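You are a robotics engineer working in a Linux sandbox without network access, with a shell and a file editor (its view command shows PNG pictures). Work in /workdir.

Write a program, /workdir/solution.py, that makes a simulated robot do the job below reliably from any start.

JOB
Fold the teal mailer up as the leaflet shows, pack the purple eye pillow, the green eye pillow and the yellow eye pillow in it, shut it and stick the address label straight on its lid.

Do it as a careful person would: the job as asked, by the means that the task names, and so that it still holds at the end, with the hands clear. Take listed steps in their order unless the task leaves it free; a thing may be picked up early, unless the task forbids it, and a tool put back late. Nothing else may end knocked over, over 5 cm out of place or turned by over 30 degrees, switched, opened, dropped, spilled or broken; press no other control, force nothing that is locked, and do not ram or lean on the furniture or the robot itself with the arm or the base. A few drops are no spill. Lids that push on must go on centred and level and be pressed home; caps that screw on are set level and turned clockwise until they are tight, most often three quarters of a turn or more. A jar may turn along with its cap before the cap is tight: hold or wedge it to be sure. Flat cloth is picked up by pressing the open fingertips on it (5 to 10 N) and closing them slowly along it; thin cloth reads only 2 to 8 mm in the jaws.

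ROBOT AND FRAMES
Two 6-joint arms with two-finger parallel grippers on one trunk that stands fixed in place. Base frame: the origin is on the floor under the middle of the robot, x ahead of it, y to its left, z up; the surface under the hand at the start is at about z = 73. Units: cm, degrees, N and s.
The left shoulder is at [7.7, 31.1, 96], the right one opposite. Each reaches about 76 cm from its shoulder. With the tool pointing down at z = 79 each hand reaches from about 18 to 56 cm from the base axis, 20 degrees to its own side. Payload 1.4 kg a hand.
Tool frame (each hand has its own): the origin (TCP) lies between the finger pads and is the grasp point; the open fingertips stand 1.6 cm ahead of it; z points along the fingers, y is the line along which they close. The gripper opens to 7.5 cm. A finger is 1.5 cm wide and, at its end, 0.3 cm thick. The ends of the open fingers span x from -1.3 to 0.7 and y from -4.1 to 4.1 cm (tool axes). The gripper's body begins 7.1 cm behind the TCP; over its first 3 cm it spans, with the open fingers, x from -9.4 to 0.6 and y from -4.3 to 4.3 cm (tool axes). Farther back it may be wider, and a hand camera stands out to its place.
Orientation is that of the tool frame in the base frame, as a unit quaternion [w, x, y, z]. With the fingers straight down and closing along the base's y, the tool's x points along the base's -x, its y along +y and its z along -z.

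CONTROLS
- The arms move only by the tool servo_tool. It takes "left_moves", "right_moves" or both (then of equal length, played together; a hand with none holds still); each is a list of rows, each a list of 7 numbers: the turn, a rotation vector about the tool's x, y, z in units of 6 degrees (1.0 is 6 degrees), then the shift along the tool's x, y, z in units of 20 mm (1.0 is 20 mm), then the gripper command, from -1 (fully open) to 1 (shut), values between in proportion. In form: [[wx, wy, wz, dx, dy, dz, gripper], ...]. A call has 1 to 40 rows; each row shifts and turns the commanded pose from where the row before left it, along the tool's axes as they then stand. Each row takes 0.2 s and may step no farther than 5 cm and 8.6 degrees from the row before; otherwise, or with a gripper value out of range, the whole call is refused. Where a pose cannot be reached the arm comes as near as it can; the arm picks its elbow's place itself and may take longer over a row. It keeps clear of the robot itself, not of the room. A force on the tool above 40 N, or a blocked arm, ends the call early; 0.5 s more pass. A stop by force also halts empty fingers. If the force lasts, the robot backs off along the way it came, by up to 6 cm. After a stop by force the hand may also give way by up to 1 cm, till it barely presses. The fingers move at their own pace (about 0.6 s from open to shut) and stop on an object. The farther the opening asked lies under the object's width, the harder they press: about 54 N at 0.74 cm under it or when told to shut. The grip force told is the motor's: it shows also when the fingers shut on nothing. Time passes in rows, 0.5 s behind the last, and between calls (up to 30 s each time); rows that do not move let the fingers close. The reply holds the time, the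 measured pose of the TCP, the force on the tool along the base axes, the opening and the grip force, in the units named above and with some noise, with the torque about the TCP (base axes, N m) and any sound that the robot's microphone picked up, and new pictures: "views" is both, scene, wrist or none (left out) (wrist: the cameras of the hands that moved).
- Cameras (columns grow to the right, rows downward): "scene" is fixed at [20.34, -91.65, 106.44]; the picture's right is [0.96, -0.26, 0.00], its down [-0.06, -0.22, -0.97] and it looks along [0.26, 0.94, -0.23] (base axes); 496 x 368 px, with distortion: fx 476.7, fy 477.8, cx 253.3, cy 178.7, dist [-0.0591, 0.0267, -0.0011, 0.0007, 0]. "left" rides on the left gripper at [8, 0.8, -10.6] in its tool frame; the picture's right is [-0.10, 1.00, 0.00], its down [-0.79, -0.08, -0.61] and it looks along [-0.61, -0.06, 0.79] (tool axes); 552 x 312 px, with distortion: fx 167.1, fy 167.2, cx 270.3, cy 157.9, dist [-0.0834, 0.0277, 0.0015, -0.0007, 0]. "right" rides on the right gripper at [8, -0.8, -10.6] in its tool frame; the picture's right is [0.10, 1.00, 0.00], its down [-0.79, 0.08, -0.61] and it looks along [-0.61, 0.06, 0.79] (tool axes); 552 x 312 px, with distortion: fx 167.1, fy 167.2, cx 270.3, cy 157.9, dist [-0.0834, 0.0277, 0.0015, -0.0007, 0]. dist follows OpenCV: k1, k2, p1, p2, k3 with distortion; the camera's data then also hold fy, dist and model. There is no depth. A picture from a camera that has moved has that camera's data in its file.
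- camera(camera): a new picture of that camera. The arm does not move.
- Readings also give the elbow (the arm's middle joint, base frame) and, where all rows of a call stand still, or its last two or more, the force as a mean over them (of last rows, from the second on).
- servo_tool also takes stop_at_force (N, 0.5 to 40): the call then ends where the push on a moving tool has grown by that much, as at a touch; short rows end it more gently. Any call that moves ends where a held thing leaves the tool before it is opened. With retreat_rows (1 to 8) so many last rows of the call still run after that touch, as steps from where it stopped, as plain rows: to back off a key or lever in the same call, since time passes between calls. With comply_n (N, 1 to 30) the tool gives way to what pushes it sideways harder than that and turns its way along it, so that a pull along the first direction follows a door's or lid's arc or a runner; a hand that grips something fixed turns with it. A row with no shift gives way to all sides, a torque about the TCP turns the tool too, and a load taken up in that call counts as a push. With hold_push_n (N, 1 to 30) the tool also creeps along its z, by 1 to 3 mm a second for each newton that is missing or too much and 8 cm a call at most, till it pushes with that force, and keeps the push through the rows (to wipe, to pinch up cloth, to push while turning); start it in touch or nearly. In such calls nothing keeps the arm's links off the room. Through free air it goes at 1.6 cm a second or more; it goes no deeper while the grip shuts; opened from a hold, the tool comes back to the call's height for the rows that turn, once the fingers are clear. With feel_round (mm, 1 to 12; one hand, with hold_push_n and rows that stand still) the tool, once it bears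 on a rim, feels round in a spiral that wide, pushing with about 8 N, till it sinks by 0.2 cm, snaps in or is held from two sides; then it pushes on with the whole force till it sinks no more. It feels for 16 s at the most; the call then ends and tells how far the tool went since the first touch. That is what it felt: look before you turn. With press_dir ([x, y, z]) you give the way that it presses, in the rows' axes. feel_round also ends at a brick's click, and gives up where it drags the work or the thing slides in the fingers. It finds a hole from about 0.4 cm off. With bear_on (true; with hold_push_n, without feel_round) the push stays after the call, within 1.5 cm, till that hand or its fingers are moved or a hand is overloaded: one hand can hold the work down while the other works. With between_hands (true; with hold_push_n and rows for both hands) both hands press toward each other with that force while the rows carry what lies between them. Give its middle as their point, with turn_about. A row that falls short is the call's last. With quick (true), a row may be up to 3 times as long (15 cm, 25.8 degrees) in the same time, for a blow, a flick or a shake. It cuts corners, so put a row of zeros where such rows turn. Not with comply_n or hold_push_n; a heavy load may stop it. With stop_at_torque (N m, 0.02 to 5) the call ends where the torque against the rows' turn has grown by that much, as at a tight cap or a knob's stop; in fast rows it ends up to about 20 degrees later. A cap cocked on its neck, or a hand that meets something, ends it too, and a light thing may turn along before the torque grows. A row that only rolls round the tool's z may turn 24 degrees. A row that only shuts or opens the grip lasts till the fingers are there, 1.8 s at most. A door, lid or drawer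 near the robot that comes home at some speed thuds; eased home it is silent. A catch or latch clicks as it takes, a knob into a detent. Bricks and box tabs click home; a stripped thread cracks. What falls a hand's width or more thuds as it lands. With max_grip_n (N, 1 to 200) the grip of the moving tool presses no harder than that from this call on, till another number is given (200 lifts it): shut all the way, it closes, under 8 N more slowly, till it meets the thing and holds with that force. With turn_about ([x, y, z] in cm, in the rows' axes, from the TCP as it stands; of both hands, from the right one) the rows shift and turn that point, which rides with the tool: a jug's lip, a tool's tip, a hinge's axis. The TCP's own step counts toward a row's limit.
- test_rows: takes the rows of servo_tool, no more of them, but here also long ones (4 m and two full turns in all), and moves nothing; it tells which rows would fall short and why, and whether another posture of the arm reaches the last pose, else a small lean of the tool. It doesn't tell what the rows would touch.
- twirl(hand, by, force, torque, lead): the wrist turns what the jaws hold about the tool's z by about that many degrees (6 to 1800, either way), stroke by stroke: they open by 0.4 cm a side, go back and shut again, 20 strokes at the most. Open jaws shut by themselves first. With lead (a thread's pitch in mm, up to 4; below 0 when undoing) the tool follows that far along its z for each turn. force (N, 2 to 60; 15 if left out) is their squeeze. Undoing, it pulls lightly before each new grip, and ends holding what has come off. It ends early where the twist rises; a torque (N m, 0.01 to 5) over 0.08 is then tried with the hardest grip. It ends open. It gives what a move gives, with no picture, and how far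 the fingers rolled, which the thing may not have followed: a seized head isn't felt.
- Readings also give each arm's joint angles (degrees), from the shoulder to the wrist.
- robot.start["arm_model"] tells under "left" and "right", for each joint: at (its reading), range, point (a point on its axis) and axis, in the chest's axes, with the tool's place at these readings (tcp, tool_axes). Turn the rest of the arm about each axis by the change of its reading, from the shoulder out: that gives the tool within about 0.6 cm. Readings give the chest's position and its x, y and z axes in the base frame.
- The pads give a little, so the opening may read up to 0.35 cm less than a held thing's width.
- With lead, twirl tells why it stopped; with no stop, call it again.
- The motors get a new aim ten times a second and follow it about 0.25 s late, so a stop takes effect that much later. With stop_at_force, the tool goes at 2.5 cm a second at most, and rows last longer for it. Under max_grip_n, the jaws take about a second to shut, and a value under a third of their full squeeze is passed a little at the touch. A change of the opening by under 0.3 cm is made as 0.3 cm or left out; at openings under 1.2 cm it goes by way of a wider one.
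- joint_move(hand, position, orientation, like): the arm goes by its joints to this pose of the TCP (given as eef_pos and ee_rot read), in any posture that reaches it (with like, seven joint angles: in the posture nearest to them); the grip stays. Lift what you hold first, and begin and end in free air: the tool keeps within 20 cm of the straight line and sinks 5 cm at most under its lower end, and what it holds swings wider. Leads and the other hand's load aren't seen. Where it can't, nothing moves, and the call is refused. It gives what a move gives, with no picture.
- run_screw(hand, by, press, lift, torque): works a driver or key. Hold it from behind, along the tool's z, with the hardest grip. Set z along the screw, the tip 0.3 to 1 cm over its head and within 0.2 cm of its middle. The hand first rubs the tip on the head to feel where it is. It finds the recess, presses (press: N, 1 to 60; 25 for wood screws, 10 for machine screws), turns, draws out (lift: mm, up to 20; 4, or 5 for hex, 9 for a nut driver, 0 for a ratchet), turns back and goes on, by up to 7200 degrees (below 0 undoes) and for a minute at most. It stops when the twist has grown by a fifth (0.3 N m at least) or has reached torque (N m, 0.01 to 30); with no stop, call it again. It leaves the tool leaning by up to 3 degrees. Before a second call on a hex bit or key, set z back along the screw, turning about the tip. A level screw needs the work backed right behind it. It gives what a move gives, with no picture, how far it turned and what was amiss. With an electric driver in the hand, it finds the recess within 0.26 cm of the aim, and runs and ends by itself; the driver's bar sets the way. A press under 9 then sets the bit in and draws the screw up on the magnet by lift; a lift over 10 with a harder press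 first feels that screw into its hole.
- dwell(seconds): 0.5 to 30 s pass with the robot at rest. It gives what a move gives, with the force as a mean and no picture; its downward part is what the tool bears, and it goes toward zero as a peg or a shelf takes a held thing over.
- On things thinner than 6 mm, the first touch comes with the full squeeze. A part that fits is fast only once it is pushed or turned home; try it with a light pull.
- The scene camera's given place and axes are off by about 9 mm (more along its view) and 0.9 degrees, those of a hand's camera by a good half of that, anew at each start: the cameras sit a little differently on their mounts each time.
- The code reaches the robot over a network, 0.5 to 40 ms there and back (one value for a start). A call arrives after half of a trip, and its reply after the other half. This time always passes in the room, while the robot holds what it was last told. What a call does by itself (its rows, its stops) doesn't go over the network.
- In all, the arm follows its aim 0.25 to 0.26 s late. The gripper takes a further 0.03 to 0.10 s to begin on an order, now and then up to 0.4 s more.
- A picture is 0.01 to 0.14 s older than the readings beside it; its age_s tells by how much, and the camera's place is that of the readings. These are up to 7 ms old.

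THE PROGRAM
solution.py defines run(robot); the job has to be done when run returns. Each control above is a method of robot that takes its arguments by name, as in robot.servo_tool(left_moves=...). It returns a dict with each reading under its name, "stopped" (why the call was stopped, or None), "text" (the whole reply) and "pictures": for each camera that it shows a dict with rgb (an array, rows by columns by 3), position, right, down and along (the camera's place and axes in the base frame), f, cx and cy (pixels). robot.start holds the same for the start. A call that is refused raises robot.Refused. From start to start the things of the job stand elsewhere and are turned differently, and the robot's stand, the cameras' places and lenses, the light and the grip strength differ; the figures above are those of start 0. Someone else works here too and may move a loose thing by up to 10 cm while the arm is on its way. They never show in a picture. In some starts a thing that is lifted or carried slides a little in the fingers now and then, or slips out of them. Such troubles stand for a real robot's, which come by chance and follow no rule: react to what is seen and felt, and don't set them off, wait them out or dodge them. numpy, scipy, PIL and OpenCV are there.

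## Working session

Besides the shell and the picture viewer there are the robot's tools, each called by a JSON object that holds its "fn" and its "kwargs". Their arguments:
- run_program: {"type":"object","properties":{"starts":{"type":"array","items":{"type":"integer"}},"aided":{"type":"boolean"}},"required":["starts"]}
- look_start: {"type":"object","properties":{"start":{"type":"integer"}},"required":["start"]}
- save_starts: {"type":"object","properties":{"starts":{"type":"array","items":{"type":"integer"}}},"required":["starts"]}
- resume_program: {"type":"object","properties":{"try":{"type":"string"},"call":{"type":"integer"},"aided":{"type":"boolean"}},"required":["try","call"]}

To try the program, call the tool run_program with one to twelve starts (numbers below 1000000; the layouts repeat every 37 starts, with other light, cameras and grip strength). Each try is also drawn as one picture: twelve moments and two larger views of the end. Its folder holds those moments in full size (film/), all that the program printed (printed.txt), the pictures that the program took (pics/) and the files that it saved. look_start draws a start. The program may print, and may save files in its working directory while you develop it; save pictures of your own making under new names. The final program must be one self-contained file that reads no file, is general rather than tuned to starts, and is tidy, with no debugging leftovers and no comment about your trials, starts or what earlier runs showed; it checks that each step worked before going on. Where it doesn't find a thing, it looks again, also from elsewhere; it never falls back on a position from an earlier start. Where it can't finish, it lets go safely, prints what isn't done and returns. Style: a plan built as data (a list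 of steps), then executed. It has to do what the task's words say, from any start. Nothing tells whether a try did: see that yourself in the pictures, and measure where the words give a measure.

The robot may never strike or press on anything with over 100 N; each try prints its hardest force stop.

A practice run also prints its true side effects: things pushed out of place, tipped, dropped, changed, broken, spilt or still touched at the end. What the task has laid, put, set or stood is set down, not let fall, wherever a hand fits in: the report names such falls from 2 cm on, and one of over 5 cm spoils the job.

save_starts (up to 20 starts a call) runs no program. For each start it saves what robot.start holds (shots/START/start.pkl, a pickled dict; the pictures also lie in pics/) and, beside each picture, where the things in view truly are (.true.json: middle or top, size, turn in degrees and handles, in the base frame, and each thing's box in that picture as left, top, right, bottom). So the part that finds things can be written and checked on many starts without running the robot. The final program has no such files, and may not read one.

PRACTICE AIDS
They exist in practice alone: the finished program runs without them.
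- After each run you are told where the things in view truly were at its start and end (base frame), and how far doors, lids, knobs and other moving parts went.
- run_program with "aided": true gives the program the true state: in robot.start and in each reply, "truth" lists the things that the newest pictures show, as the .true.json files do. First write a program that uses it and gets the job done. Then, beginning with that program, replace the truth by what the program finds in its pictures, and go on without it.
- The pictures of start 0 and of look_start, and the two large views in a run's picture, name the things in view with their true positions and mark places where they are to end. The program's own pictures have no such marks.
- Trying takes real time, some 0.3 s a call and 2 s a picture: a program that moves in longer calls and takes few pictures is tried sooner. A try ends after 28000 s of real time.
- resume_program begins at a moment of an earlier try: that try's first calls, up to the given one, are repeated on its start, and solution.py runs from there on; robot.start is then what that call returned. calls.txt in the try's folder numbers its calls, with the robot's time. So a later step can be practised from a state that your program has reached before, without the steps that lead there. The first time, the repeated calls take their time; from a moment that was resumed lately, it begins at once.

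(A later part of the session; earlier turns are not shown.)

View /workdir/v/a.png

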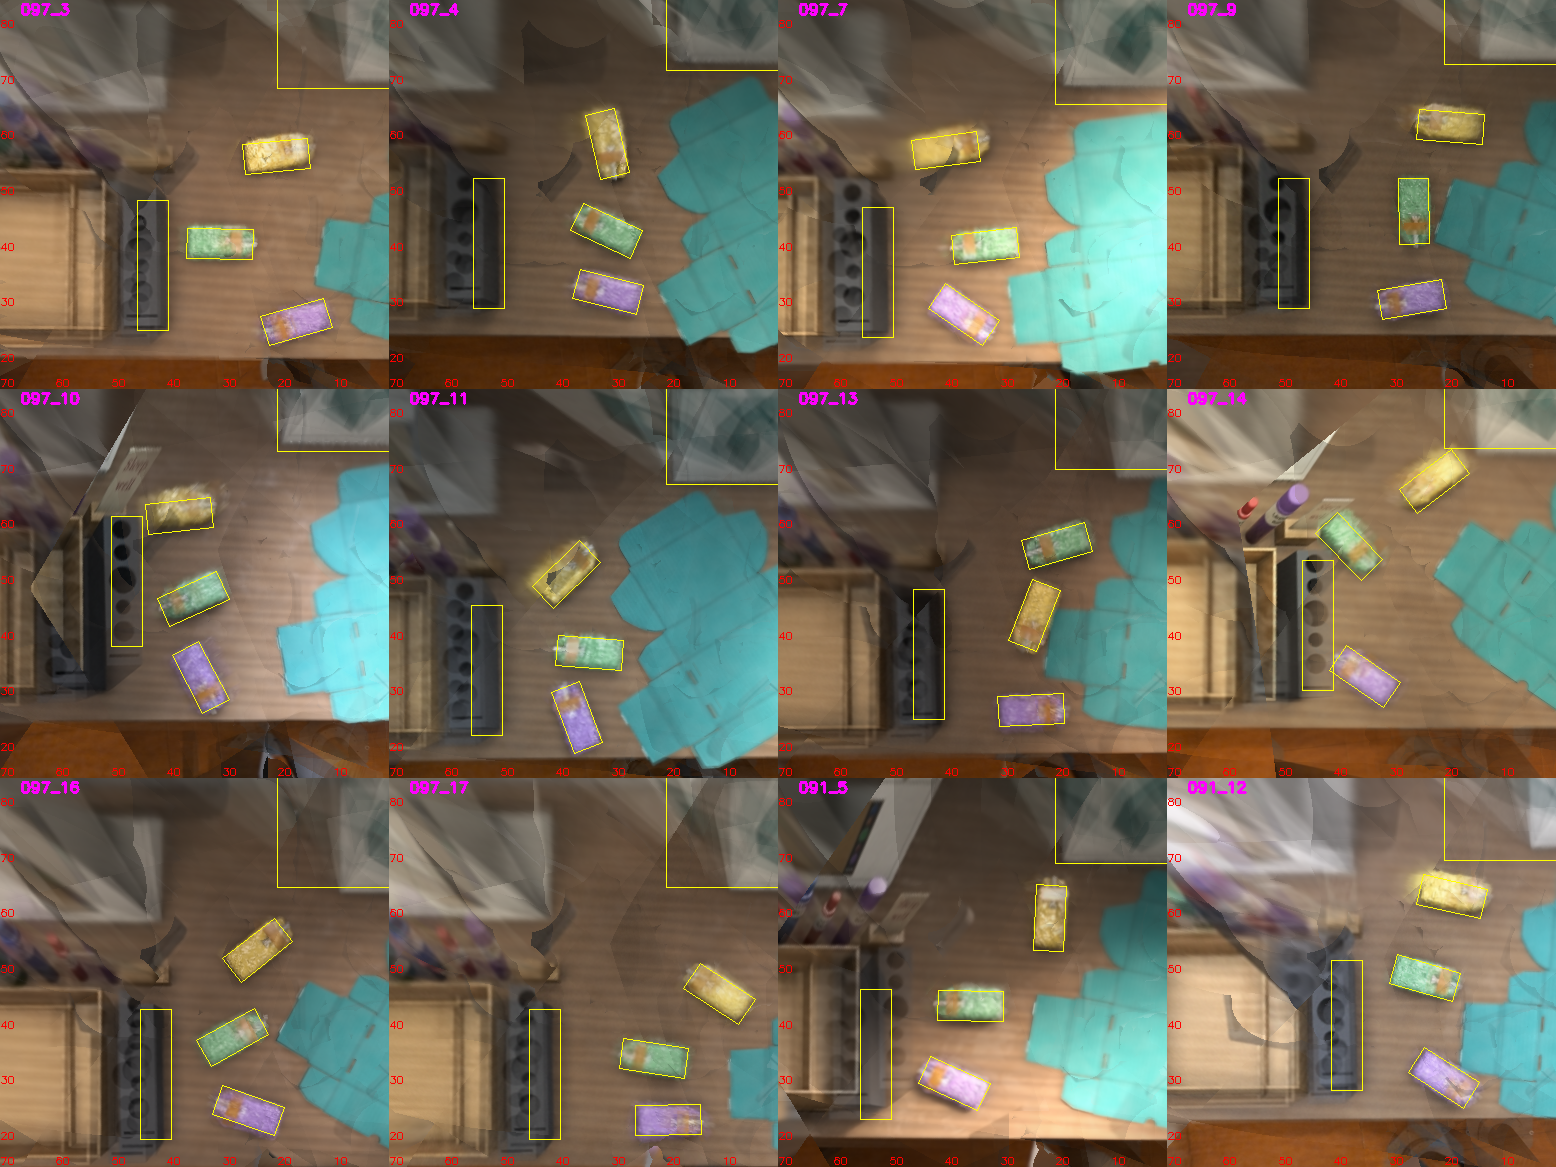

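```bash
cd /workdir; wc -l src/*; cat src/8a*
```

```text
   127 src/1_geometry.py
   298 src/2_arms.py
   123 src/3_card.py
   268 src/4_sight.py
   115 src/5_eyes.py
   102 src/6_things.py
   289 src/7a_poses.py
   185 src/7b_moves.py
   225 src/8a_survey.py
   330 src/8b_fold.py
   233 src/8c_finish.py
    68 src/9_plan.py
  2363 total
# ---------------------------------------------------------------- finding the things and making room

# Joint angles, alike for both arms, from which the hand cameras see the table in many different ways.
SURVEY = [(0, 21, 112, 69, 40, -85), (26, 42, 83, 15, 42, -79), (11, 19, 141, -41, 70, -100),
          (63, 19, 138, -35, 144, -43), (26, 4, 123, 54, 113, -95), (61, 49, 84, 74, 141, -70),
          (9, 19, 143, -24, 36, 101), (62, 6, 102, 55, 111, 58), (33, 63, 36, 80, 51, 33), (-4, 46, 68, 82, 71, 38)]
UPRIGHT = {'front': 90, 'back': 90}
ROLLED = {h: {f'{h} {name}': 90 for name in ('outer', 'top', 'inner', 'front ear', 'back ear')} for h in HANDS}
TRAY = {**UPRIGHT, **ROLLED[LEFT], **ROLLED[RIGHT]}
# For each part of the work: its waypoints, the creases that are bent by then, and the x that suit it, best first.
PARTS = {'flat': (flat_work, {}, (37, 35.5, 34, 32.5)),
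         'front': (front_work, {'back': 70}, (41, 42.5, 39.5)),
         RIGHT: (lambda card: side_work(card, RIGHT), UPRIGHT, (41, 39.5, 42.5)),
         LEFT: (lambda card: side_work(card, LEFT), {**UPRIGHT, **ROLLED[RIGHT]}, (41, 39.5, 42.5)),
         'pack': (pack_work, TRAY, (39.5, 41, 38)),
         'lid': (lid_work, TRAY, (48, 46.5, 45)),
         'shut': (shut_work, TRAY, (43.5, 45, 42))}


def balls_round(points, radius):
    return np.c_[points, np.full(len(points), radius)]


class Surveyor(Worker):
    """Finds the things and decides where each part of the work is done."""

    def survey(self):
        """Picture the flat card from many sides and calibrate the arms and cameras on it."""
        self.card, self.blocks = None, {'things': Block((45, 0, TABLE + 3), 0, (60, 140, 10), 0)}
        self.home(*HANDS)
        shots = [self.eyes.shoot(camera) for camera in (SCENE, *HANDS)]
        for h in HANDS:
            for q in SURVEY:
                self.go(h, Way(*self.arm[h].true(vec(*q), np.zeros(len(ERROR_SPREAD)))))
                shots.append(self.eyes.shoot(h))
            self.home(h)
        shots += [self.eyes.shoot(camera) for camera in (*HANDS, SCENE)]
        self.eyes.reset()
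        card = find_flat([self.eyes.view(shot) for shot in shots[-3:]])
        self.require(card, 'the mailer is not in sight')
        card, agree = self.eyes.calibrate(shots[::-1], card)
        counts = [sum(a for shot, a in zip(shots[::-1], agree) if shot.camera == h) for h in HANDS]
        self.require(min(sum(agree[:3]), sum(agree[-3:])) >= 2 and min(counts) >= 8, 'the pictures do not agree')
        self.find_things([self.eyes.view(shot) for shot in shots], card)

    def scan(self, h):
        """Views of the table on the side of a hand."""
        views = []
        for x, y, tilt, lean in ((30, 22, 0, 0), (34, 40, -15, 0), (46, 38, -35, -5), (46, 16, -35, 5)):
            self.go(h, Way(vec(x, SIDE[h] * y, 95), Card(0, 0, 0).ori(tilt, SIDE[h] * lean)))
            views += self.views(h)
        return views

    def seek(self, name, views=()):
        """Find a pillow or the label anywhere on its side of the table, from other places if need be."""
        for _ in range(3):
            if views and name == 'label':
                found = find_label(views, vec(50, -36, TABLE + FEEDER[2]), 30)
            else:
                found = views and find_pillow(views, name, vec(44, 22, TABLE + PILLOW[2] / 2), 38)
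            if found:
                return found
            views = self.scan(RIGHT if name == 'label' else LEFT)
        raise Trouble(f'the {name} {"" if name == "label" else "pillow "}is not in sight')

    def find_things(self, views, card):
        blocks = {name: self.seek(name, views) for name in (*COLOURS, 'label')}
        leftmost = max(blocks[colour].centre[1] for colour in COLOURS)
        reach = max(card.cloud()[:, 0].max() + 1, 65)
        blocks.update(feeder=feeder_under(blocks['label']), leaflet=Block((reach + 10.3, -2, 83), 0, (20, 44, 20), 0),
                      foam=find_foam(views) or Block((40, leftmost + 12, TABLE + 2), 0, FOAM))
        self.card, self.blocks = card, blocks

    def fixed(self):
        return {name: block for name, block in self.blocks.items() if name not in COLOURS}

    def crowding(self, part, places):
        """How much room the card and the hands lack for a part of the work, with the card at each place."""
        work, angles, _ = PARTS[part]
        card, turns, shifts = Card(0, 0, 0).copy(angles=angles), rot(EZ, places[:, 2]), places[:, None] * (1, 1, 0)
        points = card.cloud()[::5] @ flip(turns) + shifts
        lack = sum(4 * np.maximum(1.5 - block.distance(points).min(1), 0) ** 2 for block in self.fixed().values())
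        for h, ways in work(card).items():
            p = np.array([way.point() for way in ways]) @ flip(turns) + shifts
            R = turns[:, None] @ np.array([way.R for way in ways])
            Q = self.arm[h].solve(p.reshape(-1, 3), R.reshape(-1, 3, 3))
            room = clearance(self.arm[h].balls(Q, 2), blocks=self.fixed())
            room['table'] = np.minimum(Arm.margin(Q) - 4, (Q[:, 2] - 40) / 2) / 4
            lack = lack + (np.maximum(.5 - np.array(list(room.values())), 0) ** 2).sum(0).reshape(len(p), -1).sum(1)
        return lack

    def choose_sites(self):
        """The folding keeps to the right of the room that the pillows need."""
        last = None
        for part, (_, _, xs) in PARTS.items():
            places = vec(*itertools.product(xs, range(-14, 15, 2), (0, -8, 8, -16)))
            x, y, yaw = places.T
            liked = min(self.blocks['foam'].centre[1] - 50, 1) if part not in ('pack', 'lid', 'shut') else 1
            cost = .03 * (x - xs[0]) ** 2 + .006 * (y - liked) ** 2 + .004 * yaw ** 2
            cost += .3 * (places != last).any(1) + (0 if last is None else .004 * (yaw - last[2]) ** 2)
            last = self.sites[part] = places[(self.crowding(part, places) + cost).argmin()]

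    def needed_room(self):
        """Balls that fill what the card and the left hand will take up low over the table."""
        cards, balls = [self.card.copy((self.card.place() + self.sites['flat']) / 2)], []
        for part in ('flat', 'front', RIGHT, LEFT):
            work, angles, _ = PARTS[part]
            cards.append(Card(*self.sites[part]).copy(angles=angles))
            for way in work(cards[-1])[LEFT]:
                balls.append(np.column_stack(self.arm[LEFT].balls(self.arm[LEFT].joints(way), way.o)[:2]))
        balls = np.vstack(balls + [balls_round(card.cloud(), .8) for card in cards])
        return balls[balls[:, 2] - balls[:, 3] < TABLE + 4]

    def parking(self, colour, balls):
        """Free places for a pillow, best first, each with the room that it leaves to the balls."""
        others = [block for name, block in self.blocks.items() if name != colour]
        points, spots = self.card.cloud(), []
        for x, y, yaw in itertools.product(np.arange(35, 57., 1.5), np.arange(14, 52., 2), (90, 0)):
            spot = Block((x + 2 * (yaw == 0), y, TABLE + PILLOW[2] / 2), yaw, PILLOW, 0)
            rim = spot.centre + vec(*itertools.product((-6, -3, 0, 3, 6), (-4.2, 0, 4.2), (0,))) @ spot.R.T
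            if (min(block.distance(rim).min() for block in others) > .7 and spot.distance(points).min() > 1.5
                    and y < self.blocks['foam'].centre[1]):
                spots.append((min((spot.distance(balls[:, :3]) - balls[:, 3]).min(), 1.5), spot))
        return sorted(spots, key=lambda found: .06 * found[1].centre[0] + .2 * (found[1].yaw == 0) - found[0])

    def clear_pillows(self):
        """Lay aside the pillows that would be in the way."""
        balls = self.needed_room()
        for _ in range(2):
            for colour in sorted(COLOURS, key=lambda colour: self.blocks[colour].centre[0]):
                room = (self.blocks[colour].distance(balls[:, :3]) - balls[:, 3]).min()
                spots = [spot for left, spot in self.parking(colour, balls) if left > room + 1] if room < 0 else []
                if spots:
                    self.transfer(colour, spots[:6], 55) or self.drag(colour)

    def pillow_grips(self, colour, spots, steepest):
        """How to grip a pillow and how to set it down at one of the spots; None if there is no room for that."""
        pillow, card = self.blocks.pop(colour), self.card.raised()

        def take(*grip):
            return [pillow_grip(pillow, *grip).but(z * EZ) for z in (0, 4)]

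        def put(spot, *grip):
            return [pillow_grip(spot, *grip).but(z * EZ, o=6.3) for z in (0, 4)]

        found = None
        for tilt in (t for t in (0, -10, 10, -20, 20, -32, 32, -44, 44, -55, 55) if abs(t) <= steepest):
            grip, room = self.choose(LEFT, take, (0, 180), [tilt], [0], (0, 8, -8), (0, 14, -14), card=card)
            if room > 0:
                goal, room = self.choose(LEFT, put, spots, (180, 0), [tilt], [0], (0, -8, 8, -12, 12), card=card)
                if room > 0:
                    found = grip, put(*goal)[0].but(o=0), goal[0]
                    break
        self.blocks[colour] = pillow
        return found

    def see_pillow(self, colour):
        """Look closely at a pillow; tells whether it still lies where it was thought to."""
        before = self.blocks[colour]
        now = find_pillow(self.views(LEFT), colour, before.centre, 15) or self.seek(colour)
        now.yaw = before.yaw + wrap(now.yaw - before.yaw, 180)
        self.blocks[colour] = Block(now.centre, now.yaw, PILLOW, 0)
        return norm(now.centre - before.centre) < 1.5 and abs(now.yaw - before.yaw) < 8

    def transfer(self, colour, spots, steepest):
        """Take a pillow to one of the spots; False if it cannot be gripped for that."""
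        for _ in range(4):
            found = self.pillow_grips(colour, spots, steepest)
            if not found:
                return False
            grip, goal, spot = found
            self.go(LEFT, pillow_grip(self.blocks[colour], *grip).but(7 * EZ))
            if self.see_pillow(colour) and self.carry_pillow(colour, pillow_grip(self.blocks[colour], *grip), goal):
                self.blocks[colour] = spot
                return True
        raise Trouble(f'the {colour} pillow keeps getting away')

    def carry_pillow(self, colour, way, goal):
        """Tells whether the pillow stayed in the fingers until it was set down."""
        def holds():
            return abs(self.gap(LEFT, 5.1) - 5.2) < .8

        self.move(LEFT, way.but(3 * EZ), way.but(.3 * EZ))
        self.driver.settle(LEFT, .25)
        self.move(LEFT, way, way.but(o=0), hold=6, grip=12)
        self.move(LEFT, way.but(4.5 * EZ, o=0), speed=12)
        pillow, walled = self.blocks.pop(colour), self.card.raised() is not None
        try:
            if holds():
                self.arm[LEFT].load = pillow_balls(pillow, way)
                self.go(LEFT, goal.but(vec(0, 0, TABLE + 9.5 - goal.p[2] if walled else 4.5)))
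            arrived = holds()
            if arrived:
                self.move(LEFT, goal.but(1.5 * EZ), goal, speed=7)
                self.driver.settle(LEFT, .25)
                arrived = holds()
        finally:
            self.arm[LEFT].load, self.blocks[colour] = np.zeros((0, 5)), pillow
        self.move(LEFT, self.way[LEFT].but(o=6.3), hold=2)
        self.move(LEFT, self.way[LEFT].but(self.way[LEFT].R[:, 2] * (-8 if walled else -4)), grip=200)
        if not arrived:
            self.blocks[colour] = self.seek(colour)
        return arrived

    def drag(self, colour):
        """Draw a pillow that cannot be gripped where it lies towards the middle of the left arm's reach."""
        def make(along, tilt, roll):
            pillow = self.blocks[colour]
            heading = np.degrees(np.arctan2(*(pillow.centre - self.arm[LEFT].base)[1::-1]))
            R = rot(EZ, heading) @ rot(EY, tilt) @ rot(EZ, roll) @ DOWN
            return [Way(pillow.centre + pillow.R @ vec(along, 0, PILLOW[2] / 2 + z), R, 0, tip()) for z in (4, .6)]

        goal = vec(42, self.blocks['foam'].centre[1] - 15, TABLE)
        nearer = np.sign((goal - self.blocks[colour].centre) @ self.blocks[colour].R[:, 0])
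        grip, _ = self.choose(LEFT, make, (3 * nearer, 0), (0, -20, -35, -50, 20), (0, 30, -30))
        self.go(LEFT, make(*grip)[0])
        self.see_pillow(colour)
        way, towards = make(*grip)[1].but(-.6 * EZ), (goal - self.blocks[colour].centre) * (1, 1, 0)
        shift = unit(towards) * min(norm(towards), 9)
        self.move(LEFT, way.but(2 * EZ), way, way.but(F=-3 * EZ), way.but(shift, F=-3 * EZ), speed=5)
        self.lift(LEFT, 6 * EZ)
        self.blocks[colour].centre += shift
        self.see_pillow(colour)
```

```bash
cd /workdir; cat src/7b* src/9*
```

```text
# ---------------------------------------------------------------- getting about

def hover(way, up):
    """Above a waypoint, with the fingers nearer to plumb."""
    return way.slack(up * EZ, R=from_rotvec(.4 * np.cross(way.R[:, 2], -EZ)) @ way.R)


def home(h):
    return Way(vec(31, 33 * SIDE[h], 93), DOWN)


class Worker:
    """Moves the hands round the things on the table and keeps track of the card."""

    def __init__(self, robot):
        self.driver = Driver(robot)
        self.eyes, self.arm, self.way = Eyes(self.driver), self.driver.arm, self.driver.way
        self.card, self.blocks, self.unsure, self.rivals, self.sites, self.held = None, {}, {}, [], {}, {}

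    def move(self, h, *ways, **options):
        self.driver.move({h: list(ways)}, **options)

    def room(self, h, Q, opening, card, fingers=False, other=None):
        """Room to spare at each posture, with the other hand where it is or at the waypoint given."""
        g = OTHER[h]
        q, o = (self.arm[g].joints(other), other.o) if other else (self.driver.aim[g], self.way[g].o)
        room = clearance(self.arm[h].balls(Q, opening), self.arm[g].balls(q, o), card, self.blocks, fingers)
        return np.min(list(room.values()), 0)

    def rooms(self, h, ways, card=None, other=None):
        """Room to spare at each waypoint, counting that of the joints too."""
        Q = self.arm[h].solve(np.array([w.point() for w in ways]), np.array([w.R for w in ways]))
        pressing = Q + [self.arm[h].sag(q, way, 1) for q, way in zip(Q, ways)]
        return np.min([self.room(h, Q, ways[0].o or 0, card, other=other), (Arm.margin(Q) - 4) / 3,
                       clearance(self.arm[h].balls(pressing, 0))['shelf'] + 1.2], 0)

    def choose(self, h, make, *choices, card=None, other=None):
        """The first choice for which the waypoints that `make` gives have room, or else the roomiest; and its room."""
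        options = sorted(itertools.product(*map(enumerate, choices)), key=lambda o: sum(rank for rank, _ in o))
        options = [[value for _, value in option] for option in options]
        rooms = self.rooms(h, [way for option in options for way in make(*option)], card, other)
        rooms = np.minimum(rooms.reshape(len(options), -1).min(1), .2)
        return options[rooms.argmax()], rooms.max()

    def route(self, h, goal, opening):
        """Postures that lead to the goal round the card, the other things and the other arm."""
        arm, start, card = self.arm[h], self.driver.aim[h], self.card and self.card.raised()

        def room(Q):
            tips = arm.balls(Q, opening)[0][..., 2].min(-1) - TABLE - 1
            return np.minimum(self.room(h, Q, opening, card, fingers=True), tips)

        def lack(vias):
            stops = [start, *vias, goal]
            Q = np.vstack([np.linspace(a, b, int(np.abs(b - a).max() / 3) + 2) for a, b in zip(stops, stops[1:])])
            away = norm(arm.true(Q)[0][:, None] - places)
            return (np.minimum((at_ends - .3 + .2 * away).min(1), 1.5) - room(Q)).max()

        at_ends, places = room(np.array([start, goal])), arm.true(np.array([start, goal]))[0]
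        random, best = np.random.default_rng(0), (lack([]), [])
        for i in range(240):
            if best[0] <= 0:
                break
            vias = []
            for t in [random.uniform(.2, .8)] if i % 2 else (.1, .9):
                p, R = arm.true(start + t * (goal - start))
                aside = vec(-4, 3 * SIDE[h], 6) + 5 * random.normal(size=3)
                vias.append(arm.solve(p + aside * min(.4 + i / 30, 1.5), R))
            if arm.margin(np.array(vias)).min() > 3:
                best = min(best, (lack(vias), vias), key=lambda found: found[0])
        if best[0] > 2.5:
            raise Trouble(f'no free way for the {h} hand')
        return best[1]

    def go(self, h, way):
        """Travel through free air."""
        self.driver.set_offset(h, ZERO)
        vias = self.route(h, self.arm[h].joints(way), max(way.o or 0, self.way[h].o))
        vias = [Way(*self.arm[h].true(q), way.o, joint=True) for q in vias]
        self.move(h, *vias, way.but(joint=True), speed=24, turn=42)

    def lift(self, h, shift):
        self.move(h, self.way[h].slack(), self.way[h].slack(shift), speed=14)

    def home(self, *hands):
        for h in hands:
            self.go(h, home(h))

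    def accept(self, h):
        """Let a hand that has taken hold of something stay where it has got to."""
        way = self.way[h]
        self.move(h, way.but((self.driver.point(h, way.at) - way.p) * (1, 1, 0)))

    def require(self, condition, trouble):
        if not condition:
            raise Trouble(trouble)

    def gap(self, h, expected):
        """The opening of a hand."""
        return self.driver.opening(h)

    def require_grip(self, h, what, thickness=.3, tolerance=.2):
        self.require(abs(self.gap(h, thickness) - thickness) < tolerance, f'the {h} hand does not hold the {what}')

    def require_bent(self, name, low, high=180):
        angle = self.card.angle[name]
        self.require(low <= angle <= high, f'the {name} panel stands at {angle:.0f} degrees')

    def let_go(self, h):
        """Open a hand a little and draw it back along its fingers, or upwards if there is no room for that."""
        way = self.way[h].slack()
        self.move(h, way)
        if self.driver.opening(h) < 2.5:
            way = way.but(o=2.5)
            self.move(h, way, hold=2, grip=200)
        (up, back), _ = self.choose(h, lambda up, back: [way.but(back * unit(up * EZ - way.R[:, 2]))],
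                                    (0, 1, 4), (8, 5))
        self.move(h, way.but(back * unit(up * EZ - way.R[:, 2])), speed=8)

    def free_hands(self):
        """Take the hands off the card, however they hold it."""
        for h in sorted(HANDS, key=lambda h: norm(self.way[h].F)):
            near = cKDTree(self.card.cloud()).query(self.driver.point(h, tip()))[0] < 5 if self.card else False
            if near and h not in self.held:
                self.let_go(h)

    def give_up(self):
        """Let go of everything and take the hands away, as far as that can be done."""
        self.held.clear()
        for action in (self.free_hands, *(lambda h=h: self.go(h, home(h).but(o=3)) for h in HANDS)):
            with contextlib.suppress(Trouble, self.driver.robot.Refused):
                action()

    def recover(self):
        self.free_hands()
        if self.card:
            self.unsure = {name: 12 for name in self.unsure}
            self.inspect(*(h for h in HANDS if h not in self.held))

    def expect(self, angles, doubt=10, *rivals):
        """The next look starts from these angles, and also from any rivals."""
        self.card, self.rivals = self.card.copy(angles=angles), self.rivals + list(rivals)
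        self.unsure.update(dict.fromkeys(angles, doubt))

    def views(self, *cameras):
        return [self.eyes.view(self.eyes.shoot(camera)) for camera in cameras]

    def look(self, *hands, aim=None, places=()):
        """Fit the card to new pictures; tells whether it was seen. The hand `aim` learns how far off it stands."""
        views = self.views(*hands, SCENE)
        guesses = [self.card, *(self.card.copy(angles=angles) for angles in self.rivals), *map(self.card.copy, places)]
        fit = track(guesses, views, self.unsure)
        if fit.matched < 30 or fit.share < .5:
            return False
        self.card = self.card.copy(fit.card.place(), {name: fit.card.angle[name] for name in self.unsure})
        self.rivals = []
        self.unsure = {name: 3 if name in ('front', 'back', 'lid') else min(fit.doubt[name], 6) for name in self.unsure}
        if aim:
            error, eye = fit.errors[hands.index(aim)], views[hands.index(aim)].p
            offset = error[:3] + np.cross(np.radians(error[3:]), self.driver.point(aim, tip()) - eye)
            self.driver.set_offset(aim, np.clip(offset, -.5, .5))
        return True

    def approach(self, h, make):
        """Go to the waypoint that `make` gives and look at the card; follow it if it has been moved."""
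        for _ in range(3):
            before = make()
            self.go(h, before)
            if not self.look(h, aim=h):
                self.inspect(h)
                self.go(h, make())
                return
            if norm(make().p - before.p) < 1.5:
                return

    def inspect(self, *hands):
        """Look at the card from one place after another until it is seen."""
        for u, v, z, tilt, lean in ((-9, 19, 15, -20, 20), (-12, 10, 20, -25, 5), (0, 27, 20, 0, 35)):
            for h in hands:
                self.go(h, Way(self.card.at(u, SIDE[h] * v, z), self.card.ori(tilt, SIDE[h] * lean)))
            if self.look(*hands):
                return
        raise Trouble('the mailer is not in sight')


# ---------------------------------------------------------------- the plan

# A stage has its steps and, afterwards, the steps that take the hands off. When a step fails, the hands let go, the
# card is looked at and the stage starts anew, unless the crease named in `done` is bent so far by then.
Stage = collections.namedtuple('Stage', 'name steps afterwards done', defaults=([], None))
PLAN = [
    Stage('find the things', [('survey',), ('choose_sites',)]),
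    Stage('clear the work place', [('clear_pillows',)], [('home', LEFT)]),
    Stage('lay the mailer straight', [('lay_straight',)]),
    Stage('raise the back wall', [('prise', 'left wing', 19.6, 9.7, 5.34, (-35, -45), 38, 11), ('raise_back',)],
          done=('back', 45)),
    Stage('crease the back wall', [('crease_back',)]),
    Stage('slide the mailer back', [('carry_by_lid',)], [('home', RIGHT)]),
    Stage('fold the front and the right side',
          [('clamp_front',), ('fold_ear', LEFT, 'back'), ('fold_ear', LEFT, 'front'), ('tap_back',), ('hold_ears',),
           ('fold_ear', RIGHT, 'back'), ('fold_ear', RIGHT, 'front'), ('lock_side', RIGHT)],
          [('off_side', LEFT), ('home', LEFT), ('off_side', RIGHT)], ('right outer', 80)),
    Stage('fold the left side',
          [('take_tray', LEFT, 1.5, 1, -38, 12), ('fold_ear', LEFT, 'back'), ('fold_ear', LEFT, 'front'),
           ('flatten_wing',), ('lock_side', LEFT)],
          [('off_side', LEFT), ('home', LEFT), ('slide_tray', 'pack', 1), ('off_side', RIGHT), ('home', RIGHT)],
          ('left outer', 80)),
    *[Stage(f'pack the {colour} eye pillow', [('pack', colour)]) for colour in COLOURS],
    Stage('fold the flaps of the lid',
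          [('home', LEFT), ('take_tray', 'lid', -1, 3, -42, 10), ('fold_tuck',), ('start_wing', LEFT),
           ('fold_wing', LEFT), ('off_side', RIGHT), ('start_wing', RIGHT), ('fold_wing', RIGHT),
           ('off_wing', RIGHT, 0, 2), ('crease_lid',)], done=('lid', 18)),
    Stage('tuck the lid in', [('bend_tuck',), ('lower_lid',), ('press_lid',)], done=('lid', 64)),
    Stage('press the lid home', [('press_home',)], [('home', LEFT)]),
    Stage('take the label', [('take_label',)]),
    Stage('stick the label on', [('lay_label',), ('press_label',), ('check_label',)]),
    Stage('take the hands away', [('home', *HANDS)]),
]
ATTEMPTS = 3


def do_steps(job, steps):
    """Gives the trouble, if there is any."""
    try:
        for name, *arguments in steps:
            getattr(job, name)(*arguments)
    except (Trouble, job.driver.robot.Refused) as trouble:
        return trouble
    return None


def do_stage(job, stage):
    """Gives the last trouble if the stage has not worked in the end."""
    trouble = do_steps(job, stage.steps)
    for _ in range(ATTEMPTS - 1):
        if not trouble:
            break
        trouble = do_steps(job, [('recover',)])
        if not trouble and stage.done and job.bent(*stage.done):
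            return None
        trouble = trouble or do_steps(job, stage.steps)
    return trouble or do_steps(job, stage.afterwards) and do_steps(job, [('recover',)])


def run(robot):
    job = Job(robot)
    for i, stage in enumerate(PLAN):
        trouble = do_stage(job, stage)
        if trouble:
            job.give_up()
            print(f'Could not {stage.name}: {trouble}. Not done: ' + ', '.join(rest.name for rest in PLAN[i:]) + '.')
            return
    print('The mailer is folded, packed, shut and labelled.')
```

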